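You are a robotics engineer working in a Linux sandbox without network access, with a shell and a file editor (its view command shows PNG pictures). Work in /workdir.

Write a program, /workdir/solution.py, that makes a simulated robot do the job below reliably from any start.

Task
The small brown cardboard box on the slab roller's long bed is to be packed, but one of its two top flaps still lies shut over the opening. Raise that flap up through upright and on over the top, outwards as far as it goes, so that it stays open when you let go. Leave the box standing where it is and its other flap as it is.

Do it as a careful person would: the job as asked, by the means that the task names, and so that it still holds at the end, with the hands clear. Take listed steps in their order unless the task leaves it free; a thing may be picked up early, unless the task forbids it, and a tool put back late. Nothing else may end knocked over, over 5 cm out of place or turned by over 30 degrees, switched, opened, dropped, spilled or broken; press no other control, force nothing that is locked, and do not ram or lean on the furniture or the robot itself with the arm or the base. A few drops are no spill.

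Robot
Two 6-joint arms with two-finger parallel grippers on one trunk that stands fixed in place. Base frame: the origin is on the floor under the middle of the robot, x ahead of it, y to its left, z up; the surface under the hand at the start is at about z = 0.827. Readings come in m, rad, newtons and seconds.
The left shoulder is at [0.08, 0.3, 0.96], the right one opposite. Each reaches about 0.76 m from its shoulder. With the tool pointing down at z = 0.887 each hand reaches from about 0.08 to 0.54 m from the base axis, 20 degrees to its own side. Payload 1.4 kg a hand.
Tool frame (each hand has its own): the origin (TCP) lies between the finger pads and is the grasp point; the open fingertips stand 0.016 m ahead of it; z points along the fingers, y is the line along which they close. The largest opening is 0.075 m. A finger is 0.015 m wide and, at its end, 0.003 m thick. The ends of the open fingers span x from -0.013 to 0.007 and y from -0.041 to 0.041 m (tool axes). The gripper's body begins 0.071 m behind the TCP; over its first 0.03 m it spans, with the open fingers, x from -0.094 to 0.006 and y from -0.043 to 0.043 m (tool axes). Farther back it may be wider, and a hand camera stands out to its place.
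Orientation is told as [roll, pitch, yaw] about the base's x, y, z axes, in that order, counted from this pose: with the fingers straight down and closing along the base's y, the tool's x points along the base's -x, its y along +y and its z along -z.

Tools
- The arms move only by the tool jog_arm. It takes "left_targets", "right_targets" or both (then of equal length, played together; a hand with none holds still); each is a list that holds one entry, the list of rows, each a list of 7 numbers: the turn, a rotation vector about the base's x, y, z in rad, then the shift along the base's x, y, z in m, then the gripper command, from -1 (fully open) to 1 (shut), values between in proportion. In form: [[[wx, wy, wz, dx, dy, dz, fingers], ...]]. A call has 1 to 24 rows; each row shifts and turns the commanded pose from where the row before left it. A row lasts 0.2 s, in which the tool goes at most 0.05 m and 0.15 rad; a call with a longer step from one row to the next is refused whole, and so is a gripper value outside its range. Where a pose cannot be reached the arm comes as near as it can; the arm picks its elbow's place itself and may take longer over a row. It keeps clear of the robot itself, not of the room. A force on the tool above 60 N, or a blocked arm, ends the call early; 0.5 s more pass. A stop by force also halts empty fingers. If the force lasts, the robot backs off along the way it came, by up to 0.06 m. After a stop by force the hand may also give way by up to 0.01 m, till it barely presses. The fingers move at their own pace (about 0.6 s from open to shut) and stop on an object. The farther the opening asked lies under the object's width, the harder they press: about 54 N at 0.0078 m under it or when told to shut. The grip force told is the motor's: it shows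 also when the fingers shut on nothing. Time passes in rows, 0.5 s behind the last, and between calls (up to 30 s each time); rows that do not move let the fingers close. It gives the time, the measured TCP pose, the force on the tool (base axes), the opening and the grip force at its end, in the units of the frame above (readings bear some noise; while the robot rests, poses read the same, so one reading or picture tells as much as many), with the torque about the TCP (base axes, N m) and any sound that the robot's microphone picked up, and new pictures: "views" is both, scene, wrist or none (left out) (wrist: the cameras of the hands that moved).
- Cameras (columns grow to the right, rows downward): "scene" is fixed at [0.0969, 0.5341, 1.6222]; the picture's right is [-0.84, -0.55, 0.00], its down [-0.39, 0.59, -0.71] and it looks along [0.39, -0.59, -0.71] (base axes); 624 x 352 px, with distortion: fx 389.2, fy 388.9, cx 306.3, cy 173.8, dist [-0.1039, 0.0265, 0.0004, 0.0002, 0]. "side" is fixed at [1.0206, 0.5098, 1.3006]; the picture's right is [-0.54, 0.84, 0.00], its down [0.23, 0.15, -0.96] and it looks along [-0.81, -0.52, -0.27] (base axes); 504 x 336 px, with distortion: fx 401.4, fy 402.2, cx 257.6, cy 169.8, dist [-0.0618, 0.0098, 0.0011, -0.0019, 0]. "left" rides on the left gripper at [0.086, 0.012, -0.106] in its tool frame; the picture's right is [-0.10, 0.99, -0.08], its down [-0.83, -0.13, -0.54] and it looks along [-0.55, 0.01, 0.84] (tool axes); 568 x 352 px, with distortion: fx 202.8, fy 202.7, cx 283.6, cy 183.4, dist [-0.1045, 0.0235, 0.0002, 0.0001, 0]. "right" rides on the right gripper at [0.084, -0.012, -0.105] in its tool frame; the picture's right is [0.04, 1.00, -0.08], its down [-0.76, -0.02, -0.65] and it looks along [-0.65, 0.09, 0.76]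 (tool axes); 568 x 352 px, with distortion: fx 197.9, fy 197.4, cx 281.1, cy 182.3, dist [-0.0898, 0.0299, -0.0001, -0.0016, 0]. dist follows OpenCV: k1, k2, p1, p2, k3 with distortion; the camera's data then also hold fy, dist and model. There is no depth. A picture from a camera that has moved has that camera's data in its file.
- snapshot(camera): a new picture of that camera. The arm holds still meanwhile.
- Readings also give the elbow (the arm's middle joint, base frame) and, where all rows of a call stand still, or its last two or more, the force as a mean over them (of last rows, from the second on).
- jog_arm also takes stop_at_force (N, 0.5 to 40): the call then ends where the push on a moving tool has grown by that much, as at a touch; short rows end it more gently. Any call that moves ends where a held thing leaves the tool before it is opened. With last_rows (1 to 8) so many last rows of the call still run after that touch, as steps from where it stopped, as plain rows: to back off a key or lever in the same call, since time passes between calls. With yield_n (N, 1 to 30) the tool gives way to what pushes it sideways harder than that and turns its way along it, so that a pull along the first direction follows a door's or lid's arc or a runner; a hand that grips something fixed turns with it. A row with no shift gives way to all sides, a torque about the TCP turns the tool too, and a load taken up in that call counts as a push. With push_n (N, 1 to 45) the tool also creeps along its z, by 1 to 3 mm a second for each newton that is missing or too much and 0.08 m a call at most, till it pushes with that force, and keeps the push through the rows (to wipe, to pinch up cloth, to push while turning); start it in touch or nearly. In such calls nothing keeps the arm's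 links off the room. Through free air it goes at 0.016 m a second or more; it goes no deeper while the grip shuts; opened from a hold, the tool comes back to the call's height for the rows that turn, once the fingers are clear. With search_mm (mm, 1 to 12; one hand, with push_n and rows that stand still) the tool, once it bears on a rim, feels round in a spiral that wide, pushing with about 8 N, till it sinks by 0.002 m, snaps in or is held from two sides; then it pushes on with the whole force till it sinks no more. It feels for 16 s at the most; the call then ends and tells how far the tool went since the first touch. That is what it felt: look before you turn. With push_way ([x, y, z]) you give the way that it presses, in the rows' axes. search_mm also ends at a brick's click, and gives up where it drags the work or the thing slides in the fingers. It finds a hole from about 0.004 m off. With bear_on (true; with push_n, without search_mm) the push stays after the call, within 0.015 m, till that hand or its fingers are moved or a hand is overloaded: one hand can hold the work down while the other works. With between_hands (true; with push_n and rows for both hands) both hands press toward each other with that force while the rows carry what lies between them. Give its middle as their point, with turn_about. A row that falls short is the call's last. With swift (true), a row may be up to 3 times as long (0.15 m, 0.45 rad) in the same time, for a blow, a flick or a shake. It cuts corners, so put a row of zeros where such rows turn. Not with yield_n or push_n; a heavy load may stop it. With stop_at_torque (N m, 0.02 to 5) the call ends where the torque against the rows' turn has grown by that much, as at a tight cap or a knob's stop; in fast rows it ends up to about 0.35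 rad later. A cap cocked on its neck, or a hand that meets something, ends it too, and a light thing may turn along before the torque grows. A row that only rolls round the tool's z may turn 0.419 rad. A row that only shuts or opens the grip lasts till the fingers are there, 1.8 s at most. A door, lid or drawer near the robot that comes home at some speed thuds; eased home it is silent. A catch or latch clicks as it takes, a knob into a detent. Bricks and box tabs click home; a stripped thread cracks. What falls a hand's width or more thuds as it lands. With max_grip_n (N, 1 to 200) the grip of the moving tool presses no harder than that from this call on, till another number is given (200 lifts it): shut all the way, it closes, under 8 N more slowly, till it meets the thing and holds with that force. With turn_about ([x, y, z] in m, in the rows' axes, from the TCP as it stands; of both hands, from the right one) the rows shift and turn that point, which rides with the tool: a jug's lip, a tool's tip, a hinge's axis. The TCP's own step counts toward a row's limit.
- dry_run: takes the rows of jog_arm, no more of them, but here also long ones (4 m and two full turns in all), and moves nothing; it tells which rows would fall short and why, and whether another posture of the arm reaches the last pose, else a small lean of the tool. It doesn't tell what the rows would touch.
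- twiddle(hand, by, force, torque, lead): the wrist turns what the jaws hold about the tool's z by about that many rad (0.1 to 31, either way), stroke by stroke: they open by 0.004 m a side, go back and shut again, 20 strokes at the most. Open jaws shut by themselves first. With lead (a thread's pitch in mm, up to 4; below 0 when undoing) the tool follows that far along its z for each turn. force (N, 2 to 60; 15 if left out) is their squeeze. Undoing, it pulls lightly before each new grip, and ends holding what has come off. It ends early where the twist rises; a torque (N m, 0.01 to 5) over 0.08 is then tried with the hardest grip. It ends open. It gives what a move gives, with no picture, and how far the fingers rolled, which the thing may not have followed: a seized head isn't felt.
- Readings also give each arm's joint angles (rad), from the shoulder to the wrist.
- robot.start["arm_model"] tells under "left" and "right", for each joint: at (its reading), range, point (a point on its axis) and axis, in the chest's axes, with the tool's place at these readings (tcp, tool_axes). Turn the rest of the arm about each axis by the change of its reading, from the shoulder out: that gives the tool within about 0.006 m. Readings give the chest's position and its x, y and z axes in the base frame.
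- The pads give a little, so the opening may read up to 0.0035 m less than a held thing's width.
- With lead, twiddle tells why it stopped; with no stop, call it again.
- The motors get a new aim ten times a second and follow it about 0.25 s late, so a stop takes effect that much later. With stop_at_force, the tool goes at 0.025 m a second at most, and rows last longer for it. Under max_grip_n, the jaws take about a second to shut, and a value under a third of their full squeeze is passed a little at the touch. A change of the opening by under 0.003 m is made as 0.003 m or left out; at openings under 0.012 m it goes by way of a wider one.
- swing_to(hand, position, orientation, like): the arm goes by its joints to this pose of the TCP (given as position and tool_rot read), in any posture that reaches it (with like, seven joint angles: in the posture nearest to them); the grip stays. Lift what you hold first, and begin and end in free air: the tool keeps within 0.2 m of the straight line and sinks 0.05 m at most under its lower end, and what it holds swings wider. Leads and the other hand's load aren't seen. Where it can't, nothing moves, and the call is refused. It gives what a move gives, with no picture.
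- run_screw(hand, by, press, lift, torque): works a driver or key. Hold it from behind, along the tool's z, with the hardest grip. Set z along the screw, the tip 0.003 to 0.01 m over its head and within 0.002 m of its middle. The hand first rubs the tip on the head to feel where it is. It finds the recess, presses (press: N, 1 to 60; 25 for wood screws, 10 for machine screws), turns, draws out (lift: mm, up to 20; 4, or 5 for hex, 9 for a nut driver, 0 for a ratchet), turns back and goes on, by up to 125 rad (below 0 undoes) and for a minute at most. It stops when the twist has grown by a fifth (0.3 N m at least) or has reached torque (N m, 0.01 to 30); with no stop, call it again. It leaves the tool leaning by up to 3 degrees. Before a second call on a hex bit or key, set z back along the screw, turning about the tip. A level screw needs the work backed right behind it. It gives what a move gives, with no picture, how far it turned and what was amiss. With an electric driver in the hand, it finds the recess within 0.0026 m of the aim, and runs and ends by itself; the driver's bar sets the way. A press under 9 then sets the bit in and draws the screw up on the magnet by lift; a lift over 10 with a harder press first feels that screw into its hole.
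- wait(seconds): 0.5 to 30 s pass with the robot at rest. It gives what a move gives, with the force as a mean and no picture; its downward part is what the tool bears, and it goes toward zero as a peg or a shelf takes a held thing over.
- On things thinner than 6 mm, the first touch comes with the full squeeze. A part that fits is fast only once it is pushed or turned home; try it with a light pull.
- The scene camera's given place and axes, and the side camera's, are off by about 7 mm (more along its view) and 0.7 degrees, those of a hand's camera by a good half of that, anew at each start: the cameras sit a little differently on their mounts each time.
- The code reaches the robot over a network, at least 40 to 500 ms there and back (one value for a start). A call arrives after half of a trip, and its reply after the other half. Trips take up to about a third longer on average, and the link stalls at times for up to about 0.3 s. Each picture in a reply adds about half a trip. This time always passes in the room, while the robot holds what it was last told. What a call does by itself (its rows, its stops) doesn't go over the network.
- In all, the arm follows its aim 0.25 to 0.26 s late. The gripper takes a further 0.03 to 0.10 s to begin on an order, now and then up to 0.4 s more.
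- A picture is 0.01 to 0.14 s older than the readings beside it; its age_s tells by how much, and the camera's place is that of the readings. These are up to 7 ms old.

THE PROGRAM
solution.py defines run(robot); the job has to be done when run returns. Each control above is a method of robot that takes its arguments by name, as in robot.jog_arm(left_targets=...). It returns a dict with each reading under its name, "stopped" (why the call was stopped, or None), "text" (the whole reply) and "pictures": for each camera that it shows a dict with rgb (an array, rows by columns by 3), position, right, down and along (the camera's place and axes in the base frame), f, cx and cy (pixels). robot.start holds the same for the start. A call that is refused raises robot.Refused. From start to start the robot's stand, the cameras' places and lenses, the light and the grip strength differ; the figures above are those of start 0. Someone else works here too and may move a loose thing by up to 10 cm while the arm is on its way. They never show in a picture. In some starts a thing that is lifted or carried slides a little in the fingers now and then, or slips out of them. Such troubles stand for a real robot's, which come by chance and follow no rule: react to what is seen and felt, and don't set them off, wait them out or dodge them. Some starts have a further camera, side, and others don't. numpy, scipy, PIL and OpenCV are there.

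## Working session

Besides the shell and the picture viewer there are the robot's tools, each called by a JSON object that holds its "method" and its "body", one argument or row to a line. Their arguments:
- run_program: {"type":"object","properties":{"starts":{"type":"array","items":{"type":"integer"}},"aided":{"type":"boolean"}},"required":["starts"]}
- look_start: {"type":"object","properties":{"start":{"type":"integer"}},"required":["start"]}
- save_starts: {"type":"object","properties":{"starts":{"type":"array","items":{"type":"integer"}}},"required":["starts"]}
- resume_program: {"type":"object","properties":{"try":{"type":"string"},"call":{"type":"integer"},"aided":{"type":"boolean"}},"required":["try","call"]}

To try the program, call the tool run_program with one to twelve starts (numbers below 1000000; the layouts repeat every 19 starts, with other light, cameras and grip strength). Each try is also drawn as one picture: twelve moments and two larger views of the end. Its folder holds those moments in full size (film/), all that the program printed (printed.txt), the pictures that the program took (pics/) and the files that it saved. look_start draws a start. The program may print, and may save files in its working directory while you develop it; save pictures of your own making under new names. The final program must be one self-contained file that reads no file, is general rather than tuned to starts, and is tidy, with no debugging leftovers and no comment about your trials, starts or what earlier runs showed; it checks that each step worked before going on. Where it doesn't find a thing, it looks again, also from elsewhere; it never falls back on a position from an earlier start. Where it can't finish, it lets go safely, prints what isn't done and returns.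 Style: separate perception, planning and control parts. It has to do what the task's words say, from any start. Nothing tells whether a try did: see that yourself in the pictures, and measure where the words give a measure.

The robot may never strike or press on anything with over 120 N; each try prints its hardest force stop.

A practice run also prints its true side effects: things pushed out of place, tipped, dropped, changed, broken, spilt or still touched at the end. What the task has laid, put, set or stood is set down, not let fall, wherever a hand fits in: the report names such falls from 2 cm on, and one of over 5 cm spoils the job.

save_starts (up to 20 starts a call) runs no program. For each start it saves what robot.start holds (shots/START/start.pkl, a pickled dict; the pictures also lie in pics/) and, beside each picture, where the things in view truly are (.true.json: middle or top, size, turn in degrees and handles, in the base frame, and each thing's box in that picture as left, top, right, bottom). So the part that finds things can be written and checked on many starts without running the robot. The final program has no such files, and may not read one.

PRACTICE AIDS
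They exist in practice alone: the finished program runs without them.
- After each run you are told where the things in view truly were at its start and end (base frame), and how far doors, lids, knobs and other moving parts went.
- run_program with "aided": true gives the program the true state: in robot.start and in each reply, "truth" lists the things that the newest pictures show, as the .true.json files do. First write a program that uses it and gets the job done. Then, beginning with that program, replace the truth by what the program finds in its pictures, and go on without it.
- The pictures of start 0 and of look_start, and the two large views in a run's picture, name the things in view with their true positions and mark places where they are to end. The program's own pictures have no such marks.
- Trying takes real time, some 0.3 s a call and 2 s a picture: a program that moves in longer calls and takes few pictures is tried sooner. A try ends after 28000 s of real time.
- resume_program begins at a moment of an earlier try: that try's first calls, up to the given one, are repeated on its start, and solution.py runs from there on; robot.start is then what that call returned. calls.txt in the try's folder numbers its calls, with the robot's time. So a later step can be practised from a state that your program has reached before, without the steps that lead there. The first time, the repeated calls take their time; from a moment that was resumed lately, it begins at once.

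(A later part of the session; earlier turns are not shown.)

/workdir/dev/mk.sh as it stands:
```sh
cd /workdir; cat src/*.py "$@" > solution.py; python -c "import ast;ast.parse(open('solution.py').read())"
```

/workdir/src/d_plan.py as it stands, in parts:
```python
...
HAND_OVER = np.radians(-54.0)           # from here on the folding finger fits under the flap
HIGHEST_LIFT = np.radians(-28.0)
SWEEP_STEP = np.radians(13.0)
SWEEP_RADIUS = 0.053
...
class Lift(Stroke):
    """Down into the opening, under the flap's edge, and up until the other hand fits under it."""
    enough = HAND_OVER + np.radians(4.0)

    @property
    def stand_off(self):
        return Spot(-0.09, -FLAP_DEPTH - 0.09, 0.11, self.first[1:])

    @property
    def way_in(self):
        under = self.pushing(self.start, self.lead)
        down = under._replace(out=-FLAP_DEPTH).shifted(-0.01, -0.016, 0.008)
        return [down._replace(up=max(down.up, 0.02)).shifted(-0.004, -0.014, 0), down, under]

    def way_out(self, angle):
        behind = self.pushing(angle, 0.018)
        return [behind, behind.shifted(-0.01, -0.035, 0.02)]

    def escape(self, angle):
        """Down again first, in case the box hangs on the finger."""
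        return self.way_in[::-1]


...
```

{"method": "run_program", "body": {
  "starts": [3002,3003,3005,3006,3012,3015,3019,3020,3007,3004,3017,3009],
  "aided": true
}}

```text
start 3002: the program ran to its end; ended at 268 s after 212 calls; force stops 0; side effects: none; picture: runs/018_start3002/film.png
truly, at the start (base frame, m): cardboard box right flap middle [0.542, 0.029, 1.037], turned to -88.0 degrees (shut -88.0, open 165.0); cardboard box left flap middle [0.532, -0.143, 0.998], turned to 150.6 degrees (shut -88.0, open 165.0); small cardboard box middle [0.534, -0.029, 0.936], turned 87.0 degrees; hardboard shim middle [0.763, -0.372, 0.829], turned 90.0 degrees; slab roller crank middle [0.752, -0.439, 0.889], turned to -0.0 degrees (shut 0.0, open 1260.0); slab roller mat middle [0.762, 0.204, 0.832], its own corners [[1.074, -0.311, 0.833], [1.068, 0.717, 0.837], [0.458, 0.719, 0.833], [0.463, -0.308, 0.834]], 100% lying open; slab roller carriage middle [0.744, -0.459, 0.796], slid to -0.0 (shut 0.0, open 1.1)
truly, at the end (base frame, m): cardboard box right flap middle [0.553, 0.072, 1.002], turned to 165.0 degrees (shut -88.0, open 165.0); cardboard box left flap middle [0.536, -0.143, 0.998], turned to 151.1 degrees (shut -88.0, open 165.0); small cardboard box middle [0.543, -0.029, 0.936], turned 86.0 degrees
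truly, parts that move: cardboard box right flap turns from -88 (shut) to 165 (open) degrees: -88 at the start, -88 to 165 on the way, 165 at the end; cardboard box left flap turns from -88 (shut) to 165 (open) degrees: 150.6 at the start, 150.6 to 151.1 on the way, 151.1 at the end; slab roller crank turns from 0 (shut) to 1260 (open) degrees: -0 at the start, -0 to -0 on the way, -0 at the end; slab roller carriage slides from 0 (shut) to 1100 (open) mm: -0 at the start, -0 to -0 on the way, -0 at the end
The flap is folded out to its stop and stays there.

start 3003: the program ran to its end; ended at 288 s after 209 calls; force stops 0; side effects: none; picture: runs/018_start3003/film.png
truly, at the start (base frame, m): cardboard box right flap middle [0.537, 0.074, 1.046], turned to -88.0 degrees (shut -88.0, open 165.0); cardboard box left flap middle [0.545, -0.111, 1.003], turned to 151.0 degrees (shut -88.0, open 165.0); small cardboard box middle [0.535, 0.012, 0.937], turned 93.0 degrees; slab roller mat middle [0.74, 0.264, 0.826], its own corners [[1.099, -0.218, 0.827], [0.997, 0.804, 0.831], [0.389, 0.749, 0.827], [0.49, -0.273, 0.828]], 100% lying open; slab roller crank middle [0.79, -0.376, 0.883], turned to -0.0 degrees (shut 0.0, open 1260.0); hardboard shim middle [0.795, -0.308, 0.823], turned 96.0 degrees; slab roller carriage middle [0.785, -0.398, 0.79], slid to -0.0 (shut 0.0, open 1.1)
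truly, at the end (base frame, m): cardboard box right flap middle [0.541, 0.121, 1.008], turned to 165.0 degrees (shut -88.0, open 165.0); cardboard box left flap middle [0.547, -0.111, 1.003], turned to 151.8 degrees (shut -88.0, open 165.0); small cardboard box middle [0.541, 0.011, 0.937], turned 92.0 degrees
truly, parts that move: cardboard box right flap turns from -88 (shut) to 165 (open) degrees: -88 at the start, -88 to 165 on the way, 165 at the end; cardboard box left flap turns from -88 (shut) to 165 (open) degrees: 151 at the start, 151 to 151.8 on the way, 151.8 at the end; slab roller crank turns from 0 (shut) to 1260 (open) degrees: -0 at the start, -0 to -0 on the way, -0 at the end; slab roller carriage slides from 0 (shut) to 1100 (open) mm: -0 at the start, -0 to -0 on the way, -0 at the end
The flap is folded out to its stop and stays there.

start 3005: the program ran to its end; ended at 257 s after 208 calls; force stops 0; side effects: none; picture: runs/018_start3005/film.png
truly, at the start (base frame, m): cardboard box right flap middle [0.513, -0.064, 1.039], turned to -88.0 degrees (shut -88.0, open 165.0); cardboard box left flap middle [0.484, -0.228, 1.001], turned to 150.5 degrees (shut -88.0, open 165.0); small cardboard box middle [0.499, -0.118, 0.941], turned 81.0 degrees; hardboard shim middle [0.688, -0.484, 0.837], turned 84.0 degrees; slab roller crank middle [0.669, -0.549, 0.897], turned to -0.0 degrees (shut 0.0, open 1260.0); slab roller carriage middle [0.659, -0.568, 0.804], slid to -0.0 (shut 0.0, open 1.1); slab roller mat middle [0.755, 0.088, 0.84], its own corners [[1.004, -0.46, 0.842], [1.119, 0.561, 0.845], [0.513, 0.636, 0.842], [0.397, -0.385, 0.842]], 100% lying open
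truly, at the end (base frame, m): cardboard box right flap middle [0.516, -0.026, 1.006], turned to 165.0 degrees (shut -88.0, open 165.0); cardboard box left flap middle [0.484, -0.233, 1.002], turned to 150.8 degrees (shut -88.0, open 165.0); small cardboard box middle [0.5, -0.124, 0.942], turned 81.0 degrees
truly, parts that move: cardboard box right flap turns from -88 (shut) to 165 (open) degrees: -88 at the start, -88 to 165 on the way, 165 at the end; cardboard box left flap turns from -88 (shut) to 165 (open) degrees: 150.5 at the start, 150.5 to 150.8 on the way, 150.8 at the end; slab roller crank turns from 0 (shut) to 1260 (open) degrees: -0 at the start, -0 to -0 on the way, -0 at the end; slab roller carriage slides from 0 (shut) to 1100 (open) mm: -0 at the start, -0 to -0 on the way, -0 at the end
The flap is folded out to its stop and stays there.

start 3006: the program ran to its end; ended at 263 s after 211 calls; force stops 0; side effects: none; picture: runs/018_start3006/film.png
truly, at the start (base frame, m): cardboard box right flap middle [0.513, -0.072, 1.048], turned to -88.0 degrees (shut -88.0, open 165.0); cardboard box left flap middle [0.5, -0.255, 1.005], turned to 150.7 degrees (shut -88.0, open 165.0); small cardboard box middle [0.505, -0.133, 0.94], turned 86.0 degrees; slab roller mat middle [0.738, 0.094, 0.829], its own corners [[1.038, -0.427, 0.831], [1.055, 0.6, 0.834], [0.445, 0.617, 0.831], [0.427, -0.411, 0.832]], 100% lying open
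truly, at the end (base frame, m): cardboard box right flap middle [0.526, -0.03, 1.01], turned to 165.0 degrees (shut -88.0, open 165.0); cardboard box left flap middle [0.509, -0.26, 1.005], turned to 151.0 degrees (shut -88.0, open 165.0); small cardboard box middle [0.515, -0.138, 0.94], turned 86.0 degrees
truly, parts that move: cardboard box right flap turns from -88 (shut) to 165 (open) degrees: -88 at the start, -88 to 165 on the way, 165 at the end; cardboard box left flap turns from -88 (shut) to 165 (open) degrees: 150.7 at the start, 150.7 to 151 on the way, 151 at the end; slab roller crank turns from 0 (shut) to 1260 (open) degrees: -0 at the start, -0 to -0 on the way, -0 at the end
The flap is folded out to its stop and stays there.

start 3012: the program ran to its end; ended at 272 s after 216 calls; force stops 0; side effects: none; picture: runs/018_start3012/film.png
truly, at the start (base frame, m): cardboard box right flap middle [0.51, -0.051, 1.053], turned to -88.0 degrees (shut -88.0, open 165.0); cardboard box left flap middle [0.485, -0.234, 1.011], turned to 150.8 degrees (shut -88.0, open 165.0); small cardboard box middle [0.498, -0.112, 0.945], turned 83.0 degrees; hardboard shim middle [0.697, -0.472, 0.831], turned 86.0 degrees; slab roller crank middle [0.68, -0.538, 0.891], turned to -0.0 degrees (shut 0.0, open 1260.0); slab roller carriage middle [0.671, -0.558, 0.798], slid to -0.0 (shut 0.0, open 1.1); slab roller mat middle [0.744, 0.101, 0.834], its own corners [[1.012, -0.438, 0.835], [1.092, 0.587, 0.839], [0.484, 0.64, 0.835], [0.403, -0.384, 0.836]], 100% lying open
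truly, at the end (base frame, m): cardboard box right flap middle [0.519, -0.006, 1.015], turned to 165.0 degrees (shut -88.0, open 165.0); cardboard box left flap middle [0.493, -0.236, 1.01], turned to 151.6 degrees (shut -88.0, open 165.0); small cardboard box middle [0.504, -0.114, 0.945], turned 84.0 degrees
truly, parts that move: cardboard box right flap turns from -88 (shut) to 165 (open) degrees: -88 at the start, -88 to 165 on the way, 165 at the end; cardboard box left flap turns from -88 (shut) to 165 (open) degrees: 150.8 at the start, 150.8 to 151.6 on the way, 151.6 at the end; slab roller crank turns from 0 (shut) to 1260 (open) degrees: -0 at the start, -0 to -0 on the way, -0 at the end; slab roller carriage slides from 0 (shut) to 1100 (open) mm: -0 at the start, -0 to -0 on the way, -0 at the end
The flap is folded out to its stop and stays there.

start 3015: the program ran to its end; ended at 318 s after 217 calls; force stops 0; side effects: none; picture: runs/018_start3015/film.png
truly, at the start (base frame, m): cardboard box right flap middle [0.572, -0.021, 1.054], turned to -88.0 degrees (shut -88.0, open 165.0); cardboard box left flap middle [0.552, -0.206, 1.011], turned to 151.4 degrees (shut -88.0, open 165.0); small cardboard box middle [0.561, -0.083, 0.944], turned 84.0 degrees; hardboard shim middle [0.771, -0.439, 0.829], turned 87.0 degrees; slab roller crank middle [0.756, -0.506, 0.889], turned to -0.0 degrees (shut 0.0, open 1260.0); slab roller carriage middle [0.747, -0.526, 0.795], slid to -0.0 (shut 0.0, open 1.1); slab roller mat middle [0.8, 0.135, 0.832], its own corners [[1.084, -0.395, 0.833], [1.132, 0.631, 0.837], [0.523, 0.666, 0.833], [0.474, -0.36, 0.834]], 100% lying open
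truly, at the end (base frame, m): cardboard box right flap middle [0.576, 0.026, 1.017], turned to 165.0 degrees (shut -88.0, open 165.0); cardboard box left flap middle [0.55, -0.206, 1.012], turned to 152.4 degrees (shut -88.0, open 165.0); small cardboard box middle [0.563, -0.084, 0.945], turned 84.0 degrees
truly, parts that move: cardboard box right flap turns from -88 (shut) to 165 (open) degrees: -88 at the start, -88 to 165 on the way, 165 at the end; cardboard box left flap turns from -88 (shut) to 165 (open) degrees: 151.4 at the start, 151.4 to 152.4 on the way, 152.4 at the end; slab roller crank turns from 0 (shut) to 1260 (open) degrees: -0 at the start, -0 to -0 on the way, -0 at the end; slab roller carriage slides from 0 (shut) to 1100 (open) mm: -0 at the start, -0 to -0 on the way, -0 at the end
The flap is folded out to its stop and stays there.

start 3019: the program ran to its end; ended at 272 s after 206 calls; force stops 0; side effects: none; picture: runs/018_start3019/film.png
truly, at the start (base frame, m): cardboard box right flap middle [0.549, -0.042, 1.034], turned to -88.0 degrees (shut -88.0, open 165.0); cardboard box left flap middle [0.535, -0.209, 0.995], turned to 150.5 degrees (shut -88.0, open 165.0); small cardboard box middle [0.541, -0.097, 0.935], turned 86.0 degrees; hardboard shim middle [0.756, -0.448, 0.83], turned 88.0 degrees; slab roller crank middle [0.742, -0.515, 0.89], turned to -0.0 degrees (shut 0.0, open 1260.0); slab roller mat middle [0.775, 0.127, 0.833], its own corners [[1.069, -0.398, 0.835], [1.099, 0.629, 0.838], [0.489, 0.653, 0.835], [0.458, -0.374, 0.835]], 100% lying open; slab roller carriage middle [0.734, -0.535, 0.797], slid to -0.0 (shut 0.0, open 1.1)
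truly, at the end (base frame, m): cardboard box right flap middle [0.56, 0.0, 0.999], turned to 165.0 degrees (shut -88.0, open 165.0); cardboard box left flap middle [0.549, -0.211, 0.995], turned to 151.1 degrees (shut -88.0, open 165.0); small cardboard box middle [0.552, -0.099, 0.935], turned 87.0 degrees
truly, parts that move: cardboard box right flap turns from -88 (shut) to 165 (open) degrees: -88 at the start, -88 to 165 on the way, 165 at the end; cardboard box left flap turns from -88 (shut) to 165 (open) degrees: 150.5 at the start, 150.5 to 151.1 on the way, 151.1 at the end; slab roller crank turns from 0 (shut) to 1260 (open) degrees: -0 at the start, -0 to -0 on the way, -0 at the end; slab roller carriage slides from 0 (shut) to 1100 (open) mm: -0 at the start, -0 to -0 on the way, -0 at the end
The flap is folded out to its stop and stays there.

start 3020: the program ran to its end; ended at 286 s after 216 calls; force stops 0; side effects: none; picture: runs/018_start3020/film.png
truly, at the start (base frame, m): cardboard box right flap middle [0.551, 0.058, 1.044], turned to -88.0 degrees (shut -88.0, open 165.0); cardboard box left flap middle [0.555, -0.113, 1.005], turned to 150.5 degrees (shut -88.0, open 165.0); small cardboard box middle [0.548, 0.001, 0.943], turned 92.0 degrees; slab roller mat middle [0.757, 0.25, 0.84], its own corners [[1.109, -0.238, 0.841], [1.022, 0.786, 0.845], [0.413, 0.74, 0.841], [0.499, -0.284, 0.842]], 100% lying open; hardboard shim middle [0.804, -0.323, 0.837], turned 95.0 degrees; slab roller crank middle [0.798, -0.391, 0.897], turned to -0.0 degrees (shut 0.0, open 1260.0); slab roller carriage middle [0.792, -0.412, 0.803], slid to -0.0 (shut 0.0, open 1.1)
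truly, at the end (base frame, m): cardboard box right flap middle [0.556, 0.103, 1.009], turned to 165.0 degrees (shut -88.0, open 165.0); cardboard box left flap middle [0.564, -0.112, 1.005], turned to 151.3 degrees (shut -88.0, open 165.0); small cardboard box middle [0.557, 0.001, 0.943], turned 92.0 degrees
truly, parts that move: cardboard box right flap turns from -88 (shut) to 165 (open) degrees: -88 at the start, -88 to 165 on the way, 165 at the end; cardboard box left flap turns from -88 (shut) to 165 (open) degrees: 150.5 at the start, 150.5 to 151.3 on the way, 151.3 at the end; slab roller crank turns from 0 (shut) to 1260 (open) degrees: -0 at the start, -0 to -0 on the way, -0 at the end; slab roller carriage slides from 0 (shut) to 1100 (open) mm: -0 at the start, -0 to -0 on the way, -0 at the end
The flap is folded out to its stop and stays there.

start 3007: the program ran to its end; ended at 280 s after 219 calls; force stops 0; side effects: none; picture: runs/018_start3007/film.png
truly, at the start (base frame, m): cardboard box right flap middle [0.567, 0.05, 1.026], turned to -88.0 degrees (shut -88.0, open 165.0); cardboard box left flap middle [0.573, -0.115, 0.988], turned to 150.5 degrees (shut -88.0, open 165.0); small cardboard box middle [0.565, -0.006, 0.929], turned 93.0 degrees; slab roller mat middle [0.771, 0.249, 0.829], its own corners [[1.13, -0.233, 0.83], [1.027, 0.789, 0.834], [0.419, 0.733, 0.83], [0.521, -0.289, 0.831]], 100% lying open; slab roller crank middle [0.821, -0.392, 0.886], turned to -0.0 degrees (shut 0.0, open 1260.0); hardboard shim middle [0.826, -0.324, 0.826], turned 96.0 degrees; slab roller carriage middle [0.816, -0.413, 0.792], slid to -0.0 (shut 0.0, open 1.1)
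truly, at the end (base frame, m): cardboard box right flap middle [0.572, 0.09, 0.992], turned to 165.0 degrees (shut -88.0, open 165.0); cardboard box left flap middle [0.581, -0.118, 0.988], turned to 151.1 degrees (shut -88.0, open 165.0); small cardboard box middle [0.573, -0.008, 0.929], turned 93.0 degrees
truly, parts that move: cardboard box right flap turns from -88 (shut) to 165 (open) degrees: -88 at the start, -88 to 165 on the way, 165 at the end; cardboard box left flap turns from -88 (shut) to 165 (open) degrees: 150.5 at the start, 150.5 to 151.1 on the way, 151.1 at the end; slab roller crank turns from 0 (shut) to 1260 (open) degrees: -0 at the start, -0 to -0 on the way, -0 at the end; slab roller carriage slides from 0 (shut) to 1100 (open) mm: -0 at the start, -0 to -0 on the way, -0 at the end
The flap is folded out to its stop and stays there.

start 3004: the program ran to its end; ended at 428 s after 299 calls; force stops 0; side effects: none; picture: runs/018_start3004/film.png
truly, at the start (base frame, m): cardboard box right flap middle [0.597, -0.023, 1.025], turned to -88.0 degrees (shut -88.0, open 165.0); cardboard box left flap middle [0.574, -0.187, 0.987], turned to 150.5 degrees (shut -88.0, open 165.0); small cardboard box middle [0.585, -0.078, 0.928], turned 83.0 degrees; hardboard shim middle [0.785, -0.437, 0.825], turned 85.0 degrees; slab roller crank middle [0.767, -0.503, 0.885], turned to -0.0 degrees (shut 0.0, open 1260.0); slab roller carriage middle [0.758, -0.523, 0.791], slid to -0.0 (shut 0.0, open 1.1)
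truly, at the end (base frame, m): cardboard box right flap middle [0.614, 0.011, 0.991], turned to 165.0 degrees (shut -88.0, open 165.0); cardboard box left flap middle [0.579, -0.194, 0.987], turned to 151.4 degrees (shut -88.0, open 165.0); small cardboard box middle [0.595, -0.086, 0.928], turned 80.0 degrees
truly, parts that move: cardboard box right flap turns from -88 (shut) to 165 (open) degrees: -88 at the start, -88 to 165 on the way, 165 at the end; cardboard box left flap turns from -88 (shut) to 165 (open) degrees: 150.5 at the start, 150.5 to 151.4 on the way, 151.4 at the end; slab roller crank turns from 0 (shut) to 1260 (open) degrees: -0 at the start, -0 to -0 on the way, -0 at the end; slab roller carriage slides from 0 (shut) to 1100 (open) mm: -0 at the start, -0 to -0 on the way, -0 at the end
The flap is folded out to its stop and stays there.

start 3017: the program ran to its end; ended at 320 s after 221 calls; force stops 0; side effects: none; picture: runs/018_start3017/film.png
truly, at the start (base frame, m): cardboard box right flap middle [0.571, 0.076, 1.037], turned to -88.0 degrees (shut -88.0, open 165.0); cardboard box left flap middle [0.577, -0.097, 0.997], turned to 150.6 degrees (shut -88.0, open 165.0); small cardboard box middle [0.569, 0.018, 0.935], turned 93.0 degrees; slab roller mat middle [0.772, 0.272, 0.83], its own corners [[1.133, -0.209, 0.831], [1.026, 0.813, 0.835], [0.418, 0.755, 0.831], [0.525, -0.267, 0.832]], 100% lying open; slab roller crank middle [0.825, -0.368, 0.887], turned to -0.0 degrees (shut 0.0, open 1260.0); hardboard shim middle [0.83, -0.3, 0.826], turned 96.0 degrees; slab roller carriage middle [0.82, -0.389, 0.793], slid to -0.0 (shut 0.0, open 1.1)
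truly, at the end (base frame, m): cardboard box right flap middle [0.574, 0.117, 1.001], turned to 165.0 degrees (shut -88.0, open 165.0); cardboard box left flap middle [0.582, -0.101, 0.997], turned to 151.4 degrees (shut -88.0, open 165.0); small cardboard box middle [0.575, 0.014, 0.934], turned 92.0 degrees
truly, parts that move: cardboard box right flap turns from -88 (shut) to 165 (open) degrees: -88 at the start, -88 to 165 on the way, 165 at the end; cardboard box left flap turns from -88 (shut) to 165 (open) degrees: 150.6 at the start, 150.6 to 151.4 on the way, 151.4 at the end; slab roller crank turns from 0 (shut) to 1260 (open) degrees: -0 at the start, -0 to -0 on the way, -0 at the end; slab roller carriage slides from 0 (shut) to 1100 (open) mm: -0 at the start, -0 to -0 on the way, -0 at the end
The flap is folded out to its stop and stays there.

start 3009: the program ran to its end; ended at 287 s after 221 calls; force stops 0; side effects: none; picture: runs/018_start3009/film.png
truly, at the start (base frame, m): cardboard box right flap middle [0.575, 0.026, 1.033], turned to -88.0 degrees (shut -88.0, open 165.0); cardboard box left flap middle [0.57, -0.14, 0.995], turned to 150.5 degrees (shut -88.0, open 165.0); small cardboard box middle [0.569, -0.03, 0.935], turned 89.0 degrees; slab roller mat middle [0.791, 0.212, 0.834], its own corners [[1.119, -0.293, 0.836], [1.082, 0.734, 0.839], [0.472, 0.718, 0.836], [0.508, -0.309, 0.836]], 100% lying open; hardboard shim middle [0.81, -0.363, 0.831], turned 92.0 degrees; slab roller crank middle [0.8, -0.431, 0.891], turned to -0.0 degrees (shut 0.0, open 1260.0); slab roller carriage middle [0.794, -0.452, 0.798], slid to -0.0 (shut 0.0, open 1.1)
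truly, at the end (base frame, m): cardboard box right flap middle [0.584, 0.068, 0.999], turned to 165.0 degrees (shut -88.0, open 165.0); cardboard box left flap middle [0.591, -0.141, 0.994], turned to 151.0 degrees (shut -88.0, open 165.0); small cardboard box middle [0.585, -0.031, 0.935], turned 92.0 degrees
truly, parts that move: cardboard box right flap turns from -88 (shut) to 165 (open) degrees: -88 at the start, -88 to 165 on the way, 165 at the end; cardboard box left flap turns from -88 (shut) to 165 (open) degrees: 150.5 at the start, 150.5 to 151 on the way, 151 at the end; slab roller crank turns from 0 (shut) to 1260 (open) degrees: -0 at the start, -0 to -0 on the way, -0 at the end; slab roller carriage slides from 0 (shut) to 1100 (open) mm: -0 at the start, -0 to -0 on the way, -0 at the end
The flap is folded out to its stop and stays there.
```

```bash
cd /workdir && export OMP_NUM_THREADS=1 OPENBLAS_NUM_THREADS=1; python dev/sum3.py runs/018*; echo; head -34 runs/018_start3004/notes.txt
```

```text
3002 n 27 NO 0 cpu 1 sup 0.54 err 7mm 1d end -0.5 mv 8mm 2d end 8 lag -3 3 l13/-0/8N r14/2/10N feel 4 sw -41.6 165.0 oth 0.5
3003 n 27 NO 0 cpu 1 sup 0.50 err 7mm 2d end -1.9 mv 7mm 2d end 6 lag -3 3 l10/-0/7N r18/1/8N feel 3 sw -41.8 165.0 oth 0.8
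3004 n 38 NO 0 cpu 1 sup 0.55 err 15mm 3d end -3.5 mv 12mm 2d end 12 lag -9 3 l14/1/7N l16/1/7N r28/2/8N feel 3 sw -57.7 -49.8 165.0 oth 0.9
3005 n 26 NO 0 cpu 1 sup 0.45 err 9mm 8d end -1.5 mv 6mm 2d end 6 lag -2 7 l14/1/7N r17/1/9N feel 4 sw -32.2 165.0 oth 0.3
3006 n 27 NO 0 cpu 1 sup 0.47 err 18mm 2d end -0.7 mv 12mm 1d end 12 lag -6 2 l15/0/6N r23/1/9N feel 3 sw -47.0 165.0 oth 0.3
3007 n 28 NO 0 cpu 1 sup 0.49 err 5mm 2d end -2.3 mv 8mm 1d end 8 lag -5 6 l13/-1/7N r14/0/9N feel 4 sw -52.9 165.0 oth 0.6
3009 n 28 NO 0 cpu 1 sup 0.50 err 7mm 2d end -2.1 mv 15mm 4d end 15 lag -6 2 l7/1/7N r16/2/8N feel 5 sw -52.0 165.0 oth 0.5
3012 n 27 NO 0 cpu 1 sup 0.45 err 9mm 2d end -1.1 mv 6mm 1d end 6 lag -10 5 l18/0/7N r15/-0/9N feel 4 sw -42.6 165.0 oth 0.8
3015 n 27 NO 0 cpu 1 sup 0.54 err 4mm 1d end -1.1 mv 6mm 2d end 2 lag -5 5 l11/0/8N r19/0/9N feel 3 sw -45.8 165.0 oth 1.0
3017 n 27 NO 0 cpu 1 sup 0.50 err 10mm 2d end -2.0 mv 7mm 1d end 7 lag -5 4 l15/-0/8N r14/1/8N feel 4 sw -42.7 165.0 oth 0.8
3019 n 27 NO 0 cpu 1 sup 0.55 err 12mm 1d end -0.8 mv 11mm 3d end 11 lag -4 3 l8/0/7N r17/2/9N feel 3 sw -44.4 165.0 oth 0.6
3020 n 28 NO 0 cpu 1 sup 0.56 err 6mm 7d end -2.2 mv 8mm 1d end 8 lag -7 4 l8/-0/7N r16/2/8N feel 3 sw -54.8 165.0 oth 0.8

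t 10 ok sup0.58 crli est -87 true -88 err[ 4 -1 -1] mv[0 0 0] [0 0 0] cpu20
Lift (0.015, 52, 58, 72) (0.015, 52, 68, 72) 0.028 (-50, 94, 25)
t 37 ok sup0.64 crli est -87 true -88 err[ 8 -2  1] mv[0 0 0] [0 0 0]
t 45 ok sup0.66 crli est -87 true -88 err[ 7 -2  1] mv[0 0 0] [0 0 0]
t 52 ok sup0.66 crli est -87 true -88 err[ 7 -3  1] mv[0 0 0] [0 0 0]
t 66 ok sup0.66 crli est -87 true -88 err[ 6 -3  0] mv[ 3 -1  0] [0 1 0]
t 73 ok sup0.55 crli est -86 true -88 err[ 4 -3  1] mv[ 3 -2  1] [0 1 0]
t 82 ok sup0.61 crli est -88 true -88 err[ 6 -2  2] mv[ 3 -3  0] [0 1 0]
t 91 ok sup0.59 crli est -87 true -88 err[ 5 -3  2] mv[ 3 -3  0] [0 1 0]
t 98 ok sup0.57 crli est -77 cmd -75 true -77 err[ 3 -3  3] mv[ 3 -3  0] [0 1 0]
t107 ok sup0.55 crli est -68 cmd -63 true -69 err[ 3 -4  3] mv[ 2 -3  0] [0 1 0]
t115 ok sup0.55 crli est -60 cmd -52 true -61 err[ 3 -4  2] mv[ 3 -4  0] [0 1 0]
t124 ok sup0.56 crli est -48 cmd -40 true -49 err[ 2 -4  2] mv[ 4 -4  1] [0 1 0]
     sweep true -57.7 mv[ 4 -2  1] [-1  1  0]
     before ease_off true -57.7 mv[ 4 -2  1] [-1  1  0]
     ease_off true -56.9 mv[ 2 -3  1] [0 1 0]
t149 ok sup0.56 crli est -56 true -56 err[ 6 -5  3] mv[ 1 -3  1] [0 0 0]
Lift (0.015, 52, 65, 64) (0.015, 52, 75, 64) 0.028 (-50, 94, 25)
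t160 ok sup0.62 crli est -56 true -56 err[ 6 -4  3] mv[ 1 -3  1] [0 0 0]
t168 ok sup0.65 crli est -56 true -56 err[ 7 -4  3] mv[ 1 -3  1] [0 0 0]
t175 ok sup0.64 crli est -55 true -56 err[ 7 -4  4] mv[ 1 -3  1] [0 0 0]
t189 ok sup0.65 rli est -76 true -76 err[ 7 -4  4] mv[ 1 -5  0] [0 0 0]
t197 ok sup0.59 crli est -76 true -76 err[ 7 -3  4] mv[ 0 -7  0] [-1  0  0]
t207 ok sup0.60 crli est -76 true -76 err[ 7 -3  3] mv[ 0 -7  0] [-1  0  0]
t215 ok sup0.61 crli est -76 true -76 err[ 7 -2  3] mv[ 0 -7  0] [-1  0  0]
t225 ok sup0.57 crli est -66 cmd -64 true -66 err[ 6 -3  3] mv[ 1 -7  0] [-1  0  0]
t235 ok sup0.60 crli est -56 cmd -52 true -56 err[ 6 -3  3] mv[ 1 -8  0] [0 0 0]
t242 ok sup0.59 crli est -40 cmd -40 true -40 err[ 7 -2  2] mv[  1 -10   0] [0 0 0]
     sweep true -49.8 mv[ 3 -7  1] [-1  1  0]
     before ease_off true -49.8 mv[ 3 -7  1] [-1  1  0]
     ease_off true -50.0 mv[ 1 -7  1] [0 0 1]
t270 ok sup0.55 crli est -48 true -48 err[ 8 -2  3] mv[ 1 -8  0] [0 0 1]
Fold (-0.025, 0, 80, 30) (-0.025, -35, 65, 0) 0.018 (35, 83, -10)
t280 ok sup0.58 crli est -49 true -48 err[13 -3  2] mv[ 1 -8  0] [0 0 1]
```

```bash
cd /workdir && export OMP_NUM_THREADS=1 OPENBLAS_NUM_THREADS=1; cat > dev/sum4.py <<'E'
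from common import *
for d in sys.argv[1:]:
    L=pickle.load(open(d+'/log.pkl','rb'));N=open(d+'/notes.txt').read().split('\n')
    sw=[n.split()[2] for n in N if ' sweep' in n];eo=[n.split()[2] for n in N if n.split()[:1]==['ease_off']];c=0
    for i,l in enumerate(L):
        if l[0]=='jog' and list(l[1])==['right_targets'] and len(l[1]['right_targets'][0])==8 and np.ptp(l[1]['right_targets'][0],axis=0).max()==0:
            rows=np.array(l[1]['right_targets'][0]).sum(0);prev=next(x for x in L[i-1::-1] if x[0]=='jog')[2];K=[x for x in L[:i] if x[0]=='look'][-3:]
            print(d.split('start')[-1],' '.join('%d:%d/%d'%(np.degrees(k[3][0]).round(),np.degrees(k[6]['flap']).round(),np.degrees(k[5]['flap']).round()) for k in K),'unwind',(rows[3:6]*1e3).round(),np.degrees(rows[:3]).round(),'moved',((np.array(l[2]['right_position'])-prev['right_position'])*1e3).round(),'F',prev['right_contact_force'],l[2]['right_contact_force'],'after',sw[c],eo[c]);c+=1
E
python dev/sum4.py runs/018* runs/017*
```

```text
3002 -63:-63/-64 -52:-53/-53 -40:-42/-41 unwind [  2.  -5. -19.] [-2.  3. -1.] moved [ 0. -0. -1.] F [-2.4, -1.9, -2.5] [-8.1, -3.8, -5.2] after -41.6 -42.2
3003 -64:-67/-67 -52:-51/-52 -40:-42/-41 unwind [ 13.  -5. -34.] [-3.  3. -2.] moved [ 2. -0. -3.] F [7.5, 2.1, -0.3] [-3.9, -2.0, -1.0] after -41.8 -41.8
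3004 -63:-68/-69 -52:-60/-61 -40:-48/-49 unwind [ 17. -20. -35.] [-4.  2. -4.] moved [ 1. -3. -6.] F [6.6, -0.7, -0.9] [-11.6, -2.9, -4.8] after -57.7 -56.9
3004 -64:-66/-66 -52:-56/-56 -40:-40/-40 unwind [ 19. -15. -39.] [-4.  3. -4.] moved [ 0. -2. -6.] F [9.7, -0.4, 0.4] [-7.7, -3.0, -4.0] after -49.8 -50.0
3005 -64:-61/-61 -52:-53/-53 -40:-41/-33 unwind [  4.  -9. -11.] [-2.  1. -1.] moved [ 1. -0. -2.] F [-12.6, -3.8, -7.6] [-1.3, -1.2, 0.1] after -32.2 -29.1
3006 -64:-63/-63 -52:-55/-55 -40:-46/-46 unwind [  6. -11. -16.] [-3.  1. -2.] moved [ 1. -0. -2.] F [0.5, -2.2, -0.8] [0.1, -0.6, 1.7] after -47.0 -47.2
3007 -64:-64/-64 -52:-55/-55 -40:-43/-44 unwind [  6.  -6. -35.] [-3.  4. -1.] moved [ 0. -2. -8.] F [4.1, 0.8, -0.8] [-8.7, -4.6, -3.6] after -52.9 -53.5
3009 -65:-69/-69 -52:-59/-58 -40:-44/-44 unwind [  6.  -6. -49.] [-4.  6. -2.] moved [ 1. -2. -9.] F [5.7, 1.2, -0.1] [-4.2, -1.5, -2.4] after -52.0 -53.3
3012 -64:-65/-65 -52:-52/-52 -40:-40/-41 unwind [ 14.  -8. -18.] [-2.  1. -3.] moved [ 1. -2. -2.] F [0.5, -1.0, -2.7] [-4.4, -0.6, -1.9] after -42.6 -42.7
3015 -64:-66/-66 -52:-56/-56 -40:-43/-45 unwind [ 13.  -8. -35.] [-3.  3. -2.] moved [ 1. -1. -2.] F [-6.7, -4.3, -7.4] [-1.0, -0.3, 0.4] after -45.8 -46.2
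3017 -64:-67/-68 -52:-56/-56 -40:-40/-40 unwind [ 14.  -8. -50.] [-4.  5. -3.] moved [ 0. -1. -4.] F [1.0, -0.7, -3.5] [0.3, -0.2, 0.8] after -42.7 -43.5
3019 -63:-63/-63 -52:-53/-53 -40:-40/-40 unwind [ 15. -16. -17.] [-3.  1. -4.] moved [ 1. -2. -3.] F [-3.3, -3.5, -2.8] [-4.0, -2.1, -2.3] after -44.4 -43.9
3020 -64:-67/-68 -52:-65/-59 -40:-47/-47 unwind [ 13.  -7. -43.] [-4.  5. -2.] moved [ 2. -2. -8.] F [9.9, 2.0, 0.2] [1.7, 0.3, 0.1] after -54.8 -54.2
11 -76:-71/-71 -64:-64/-64 -52:-53/-55 unwind [  7. -11. -13.] [-2.  1. -2.] moved [ 1. -1. -2.] F [3.8, -2.0, 0.5] [-2.0, -1.3, 0.0] after -45.9 -46.2
2000 -76:-73/-74 -64:-64/-64 -52:-53/-55 unwind [  4.  -8. -15.] [-2.  2. -1.] moved [ 1. -1. -5.] F [9.2, 3.4, 3.0] [-4.1, -1.7, -2.2] after -49.4 -49.4
2001 -76:-70/-69 -64:-65/-65 -52:-66/-54 unwind [  9.  -7. -48.] [-4.  5. -2.] moved [ 1. -2. -9.] F [0.0, -2.2, -5.8] [2.7, 0.4, 1.5] after -55.3 -55.2AttributeError: 'NoneType' object has no attribute 'degrees'

The above exception was the direct cause of the following exception:

Traceback (most recent call last):
  File "/workdir/dev/sum4.py", line 8, in <module>
    print(d.split('start')[-1],' '.join('%d:%d/%d'%(np.degrees(k[3][0]).round(),np.degrees(k[6]['flap']).round(),np.degrees(k[5]['flap']).round()) for k in K),'unwind',(rows[3:6]*1e3).round(),np.degrees(rows[:3]).round(),'moved',((np.array(l[2]['right_position'])-prev['right_position'])*1e3).round(),'F',prev['right_contact_force'],l[2]['right_contact_force'],'after',sw[c],eo[c]);c+=1
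                               ~~~~~~~~^^^^^^^^^^^^^^^^^^^^^^^^^^^^^^^^^^^^^^^^^^^^^^^^^^^^^^^^^^^^^^^^^^^^^^^^^^^^^^^^^^^^^^^^^^^^^^^^^^^^^^^^^^^^^^^^^^^^^^^
  File "/workdir/dev/sum4.py", line 8, in <genexpr>
    print(d.split('start')[-1],' '.join('%d:%d/%d'%(np.degrees(k[3][0]).round(),np.degrees(k[6]['flap']).round(),np.degrees(k[5]['flap']).round()) for k in K),'unwind',(rows[3:6]*1e3).round(),np.degrees(rows[:3]).round(),'moved',((np.array(l[2]['right_position'])-prev['right_position'])*1e3).round(),'F',prev['right_contact_force'],l[2]['right_contact_force'],'after',sw[c],eo[c]);c+=1
                                                    ~~~~~~~~~~^^^^^^^^^
TypeError: loop of ufunc does not support argument 0 of type NoneType which has no callable degrees method
```

```bash
cd /workdir && python - <<'E'
def sub(f,a,b):
    s=open(f).read(); assert s.count(a)==1,(f,a,s.count(a)); open(f,'w').write(s.replace(a,b))
P='src/d_plan.py'
sub(P,'HIGHEST_LIFT = np.radians(-28.0)\n','''SINK_BACK = np.radians(11.0)            # the holding finger may press the lifted flap back so far
HIGHEST_LIFT = np.radians(-28.0)
''')
sub(P,'enough = HAND_OVER + np.radians(4.0)','enough = HAND_OVER + SINK_BACK')
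E
sed -i 's/K=\[x for x in L\[:i\] if x\[0\]==.look.\]\[-3:\]/K=[x for x in L[:i] if x[0]=="look"][-2:]/' dev/sum4.py; sh dev/mk.sh dev/wrap.py; grep -n "SINK_BACK" solution.py
```

```text
664:SINK_BACK = np.radians(11.0)            # the holding finger may press the lifted flap back so far
819:    enough = HAND_OVER + SINK_BACK
```

{"method": "run_program", "body": {
  "starts": [3004,3006,3009,3020,2002,2011,2001,2009],
  "aided": true
}}

```text
start 3004: the program ran to its end; ended at 312 s after 220 calls; force stops 0; side effects: none; picture: runs/019_start3004/film.png
truly, at the start (base frame, m): cardboard box right flap middle [0.597, -0.023, 1.025], turned to -88.0 degrees (shut -88.0, open 165.0); cardboard box left flap middle [0.574, -0.187, 0.987], turned to 150.5 degrees (shut -88.0, open 165.0); small cardboard box middle [0.585, -0.078, 0.928], turned 83.0 degrees; hardboard shim middle [0.785, -0.437, 0.825], turned 85.0 degrees; slab roller crank middle [0.767, -0.503, 0.885], turned to -0.0 degrees (shut 0.0, open 1260.0); slab roller carriage middle [0.758, -0.523, 0.791], slid to -0.0 (shut 0.0, open 1.1)
truly, at the end (base frame, m): cardboard box right flap middle [0.615, 0.015, 0.991], turned to 165.0 degrees (shut -88.0, open 165.0); cardboard box left flap middle [0.583, -0.191, 0.987], turned to 151.1 degrees (shut -88.0, open 165.0); small cardboard box middle [0.597, -0.082, 0.928], turned 81.0 degrees
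truly, parts that move: cardboard box right flap turns from -88 (shut) to 165 (open) degrees: -88 at the start, -88 to 165 on the way, 165 at the end; cardboard box left flap turns from -88 (shut) to 165 (open) degrees: 150.5 at the start, 150.5 to 151.1 on the way, 151.1 at the end; slab roller crank turns from 0 (shut) to 1260 (open) degrees: -0 at the start, -0 to -0 on the way, -0 at the end; slab roller carriage slides from 0 (shut) to 1100 (open) mm: -0 at the start, -0 to -0 on the way, -0 at the end
The flap is folded out to its stop and stays there.

start 3006: the program ran to its end; ended at 261 s after 214 calls; force stops 0; side effects: none; picture: runs/019_start3006/film.png
truly, at the start (base frame, m): cardboard box right flap middle [0.513, -0.072, 1.048], turned to -88.0 degrees (shut -88.0, open 165.0); cardboard box left flap middle [0.5, -0.255, 1.005], turned to 150.7 degrees (shut -88.0, open 165.0); small cardboard box middle [0.505, -0.133, 0.94], turned 86.0 degrees; slab roller mat middle [0.738, 0.094, 0.829], its own corners [[1.038, -0.427, 0.831], [1.055, 0.6, 0.834], [0.445, 0.617, 0.831], [0.427, -0.411, 0.832]], 100% lying open
truly, at the end (base frame, m): cardboard box right flap middle [0.525, -0.03, 1.01], turned to 165.0 degrees (shut -88.0, open 165.0); cardboard box left flap middle [0.509, -0.259, 1.006], turned to 151.0 degrees (shut -88.0, open 165.0); small cardboard box middle [0.515, -0.138, 0.94], turned 86.0 degrees
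truly, parts that move: cardboard box right flap turns from -88 (shut) to 165 (open) degrees: -88 at the start, -88 to 165 on the way, 165 at the end; cardboard box left flap turns from -88 (shut) to 165 (open) degrees: 150.7 at the start, 150.7 to 151 on the way, 151 at the end; slab roller crank turns from 0 (shut) to 1260 (open) degrees: -0 at the start, -0 to -0 on the way, -0 at the end
The flap is folded out to its stop and stays there.

start 3009: the program ran to its end; ended at 290 s after 212 calls; force stops 0; side effects: none; picture: runs/019_start3009/film.png
truly, at the start (base frame, m): cardboard box right flap middle [0.575, 0.026, 1.033], turned to -88.0 degrees (shut -88.0, open 165.0); cardboard box left flap middle [0.57, -0.14, 0.995], turned to 150.5 degrees (shut -88.0, open 165.0); small cardboard box middle [0.569, -0.03, 0.935], turned 89.0 degrees; slab roller mat middle [0.791, 0.212, 0.834], its own corners [[1.119, -0.293, 0.836], [1.082, 0.734, 0.839], [0.472, 0.718, 0.836], [0.508, -0.309, 0.836]], 100% lying open; hardboard shim middle [0.81, -0.363, 0.831], turned 92.0 degrees; slab roller crank middle [0.8, -0.431, 0.891], turned to -0.0 degrees (shut 0.0, open 1260.0); slab roller carriage middle [0.794, -0.452, 0.798], slid to -0.0 (shut 0.0, open 1.1)
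truly, at the end (base frame, m): cardboard box right flap middle [0.582, 0.057, 0.999], turned to 165.0 degrees (shut -88.0, open 165.0); cardboard box left flap middle [0.612, -0.15, 0.994], turned to 150.9 degrees (shut -88.0, open 165.0); small cardboard box middle [0.594, -0.04, 0.935], turned 98.0 degrees
truly, parts that move: cardboard box right flap turns from -88 (shut) to 165 (open) degrees: -88 at the start, -88 to 165 on the way, 165 at the end; cardboard box left flap turns from -88 (shut) to 165 (open) degrees: 150.5 at the start, 150.5 to 150.9 on the way, 150.9 at the end; slab roller crank turns from 0 (shut) to 1260 (open) degrees: -0 at the start, -0 to -0 on the way, -0 at the end; slab roller carriage slides from 0 (shut) to 1100 (open) mm: -0 at the start, -0 to -0 on the way, -0 at the end
The flap is folded out to its stop and stays there.

start 3020: the program ran to its end; ended at 281 s after 219 calls; force stops 0; side effects: none; picture: runs/019_start3020/film.png
truly, at the start (base frame, m): cardboard box right flap middle [0.551, 0.058, 1.044], turned to -88.0 degrees (shut -88.0, open 165.0); cardboard box left flap middle [0.555, -0.113, 1.005], turned to 150.5 degrees (shut -88.0, open 165.0); small cardboard box middle [0.548, 0.001, 0.943], turned 92.0 degrees; slab roller mat middle [0.757, 0.25, 0.84], its own corners [[1.109, -0.238, 0.841], [1.022, 0.786, 0.845], [0.413, 0.74, 0.841], [0.499, -0.284, 0.842]], 100% lying open; hardboard shim middle [0.804, -0.323, 0.837], turned 95.0 degrees; slab roller crank middle [0.798, -0.391, 0.897], turned to -0.0 degrees (shut 0.0, open 1260.0); slab roller carriage middle [0.792, -0.412, 0.803], slid to -0.0 (shut 0.0, open 1.1)
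truly, at the end (base frame, m): cardboard box right flap middle [0.563, 0.102, 1.009], turned to 165.0 degrees (shut -88.0, open 165.0); cardboard box left flap middle [0.562, -0.114, 1.005], turned to 151.2 degrees (shut -88.0, open 165.0); small cardboard box middle [0.56, 0.0, 0.943], turned 90.0 degrees
truly, parts that move: cardboard box right flap turns from -88 (shut) to 165 (open) degrees: -88 at the start, -88 to 165 on the way, 165 at the end; cardboard box left flap turns from -88 (shut) to 165 (open) degrees: 150.5 at the start, 150.5 to 151.2 on the way, 151.2 at the end; slab roller crank turns from 0 (shut) to 1260 (open) degrees: -0 at the start, -0 to -0 on the way, -0 at the end; slab roller carriage slides from 0 (shut) to 1100 (open) mm: -0 at the start, -0 to -0 on the way, -0 at the end
The flap is folded out to its stop and stays there.

start 2002: the program ran to its end; ended at 352 s after 218 calls; force stops 0; side effects: none; picture: runs/019_start2002/film.png
truly, at the start (base frame, m): cardboard box right flap middle [0.575, 0.026, 1.033], turned to -88.0 degrees (shut -88.0, open 165.0); cardboard box left flap middle [0.57, -0.14, 0.995], turned to 150.5 degrees (shut -88.0, open 165.0); small cardboard box middle [0.569, -0.03, 0.935], turned 89.0 degrees; slab roller mat middle [0.791, 0.212, 0.834], its own corners [[1.119, -0.293, 0.836], [1.082, 0.734, 0.839], [0.472, 0.718, 0.836], [0.508, -0.309, 0.836]], 100% lying open; hardboard shim middle [0.81, -0.363, 0.831], turned 92.0 degrees; slab roller crank middle [0.8, -0.431, 0.891], turned to -0.0 degrees (shut 0.0, open 1260.0); slab roller carriage middle [0.794, -0.452, 0.798], slid to -0.0 (shut 0.0, open 1.1)
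truly, at the end (base frame, m): cardboard box right flap middle [0.57, 0.067, 0.999], turned to 165.0 degrees (shut -88.0, open 165.0); cardboard box left flap middle [0.616, -0.137, 0.994], turned to 150.7 degrees (shut -88.0, open 165.0); small cardboard box middle [0.589, -0.029, 0.935], turned 103.0 degrees
truly, parts that move: cardboard box right flap turns from -88 (shut) to 165 (open) degrees: -88 at the start, -88 to 165 on the way, 165 at the end; cardboard box left flap turns from -88 (shut) to 165 (open) degrees: 150.5 at the start, 150.5 to 150.7 on the way, 150.7 at the end; slab roller crank turns from 0 (shut) to 1260 (open) degrees: -0 at the start, -0 to -0 on the way, -0 at the end; slab roller carriage slides from 0 (shut) to 1100 (open) mm: -0 at the start, -0 to -0 on the way, -0 at the end
The flap is folded out to its stop and stays there.

start 2011: the program ran to its end; ended at 317 s after 223 calls; force stops 0; side effects: none; picture: runs/019_start2011/film.png
truly, at the start (base frame, m): cardboard box right flap middle [0.565, -0.029, 1.043], turned to -88.0 degrees (shut -88.0, open 165.0); cardboard box left flap middle [0.544, -0.212, 1.0], turned to 151.0 degrees (shut -88.0, open 165.0); small cardboard box middle [0.554, -0.09, 0.934], turned 84.0 degrees; hardboard shim middle [0.759, -0.448, 0.819], turned 87.0 degrees; slab roller crank middle [0.743, -0.514, 0.88], turned to -0.0 degrees (shut 0.0, open 1260.0); slab roller carriage middle [0.734, -0.534, 0.786], slid to -0.0 (shut 0.0, open 1.1); slab roller mat middle [0.797, 0.126, 0.823], its own corners [[1.073, -0.408, 0.824], [1.137, 0.617, 0.828], [0.528, 0.661, 0.824], [0.463, -0.364, 0.825]], 100% lying open
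truly, at the end (base frame, m): cardboard box right flap middle [0.578, 0.013, 1.005], turned to 165.0 degrees (shut -88.0, open 165.0); cardboard box left flap middle [0.554, -0.217, 0.999], turned to 151.9 degrees (shut -88.0, open 165.0); small cardboard box middle [0.564, -0.095, 0.934], turned 84.0 degrees
truly, parts that move: cardboard box right flap turns from -88 (shut) to 165 (open) degrees: -88 at the start, -88 to 165 on the way, 165 at the end; cardboard box left flap turns from -88 (shut) to 165 (open) degrees: 151 at the start, 151 to 151.9 on the way, 151.9 at the end; slab roller crank turns from 0 (shut) to 1260 (open) degrees: -0 at the start, -0 to -0 on the way, -0 at the end; slab roller carriage slides from 0 (shut) to 1100 (open) mm: -0 at the start, -0 to -0 on the way, -0 at the end
The flap is folded out to its stop and stays there.

start 2001: the program ran to its end; ended at 311 s after 219 calls; force stops 0; side effects: none; picture: runs/019_start2001/film.png
truly, at the start (base frame, m): cardboard box right flap middle [0.525, 0.035, 1.018], turned to -88.0 degrees (shut -88.0, open 165.0); cardboard box left flap middle [0.528, -0.128, 0.981], turned to 150.4 degrees (shut -88.0, open 165.0); small cardboard box middle [0.522, -0.02, 0.923], turned 92.0 degrees; slab roller mat middle [0.734, 0.229, 0.824], its own corners [[1.081, -0.262, 0.826], [1.005, 0.762, 0.829], [0.395, 0.723, 0.826], [0.471, -0.302, 0.826]], 100% lying open; hardboard shim middle [0.775, -0.345, 0.821], turned 94.0 degrees; slab roller crank middle [0.768, -0.412, 0.881], turned to -0.0 degrees (shut 0.0, open 1260.0); slab roller carriage middle [0.762, -0.433, 0.788], slid to -0.0 (shut 0.0, open 1.1)
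truly, at the end (base frame, m): cardboard box right flap middle [0.538, 0.072, 0.985], turned to 165.0 degrees (shut -88.0, open 165.0); cardboard box left flap middle [0.535, -0.132, 0.981], turned to 150.9 degrees (shut -88.0, open 165.0); small cardboard box middle [0.534, -0.025, 0.923], turned 89.0 degrees
truly, parts that move: cardboard box right flap turns from -88 (shut) to 165 (open) degrees: -88 at the start, -88 to 165 on the way, 165 at the end; cardboard box left flap turns from -88 (shut) to 165 (open) degrees: 150.4 at the start, 150.4 to 150.9 on the way, 150.9 at the end; slab roller crank turns from 0 (shut) to 1260 (open) degrees: -0 at the start, -0 to -0 on the way, -0 at the end; slab roller carriage slides from 0 (shut) to 1100 (open) mm: -0 at the start, -0 to -0 on the way, -0 at the end
The flap is folded out to its stop and stays there.

start 2009: the program ran to its end; ended at 328 s after 210 calls; force stops 0; side effects: none; picture: runs/019_start2009/film.png
truly, at the start (base frame, m): cardboard box right flap middle [0.572, -0.049, 1.028], turned to -88.0 degrees (shut -88.0, open 165.0); cardboard box left flap middle [0.555, -0.22, 0.989], turned to 150.5 degrees (shut -88.0, open 165.0); small cardboard box middle [0.562, -0.106, 0.927], turned 85.0 degrees; hardboard shim middle [0.776, -0.457, 0.82], turned 88.0 degrees; slab roller crank middle [0.761, -0.524, 0.88], turned to -0.0 degrees (shut 0.0, open 1260.0); slab roller carriage middle [0.753, -0.544, 0.787], slid to -0.0 (shut 0.0, open 1.1)
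truly, at the end (base frame, m): cardboard box right flap middle [0.57, -0.009, 0.994], turned to 165.0 degrees (shut -88.0, open 165.0); cardboard box left flap middle [0.555, -0.225, 0.989], turned to 151.4 degrees (shut -88.0, open 165.0); small cardboard box middle [0.562, -0.111, 0.928], turned 86.0 degrees
truly, parts that move: cardboard box right flap turns from -88 (shut) to 165 (open) degrees: -88 at the start, -88 to 165 on the way, 165 at the end; cardboard box left flap turns from -88 (shut) to 165 (open) degrees: 150.5 at the start, 150.5 to 151.4 on the way, 151.4 at the end; slab roller crank turns from 0 (shut) to 1260 (open) degrees: -0 at the start, -0 to -0 on the way, -0 at the end; slab roller carriage slides from 0 (shut) to 1100 (open) mm: -0 at the start, -0 to -0 on the way, -0 at the end
The flap is folded out to its stop and stays there.
```

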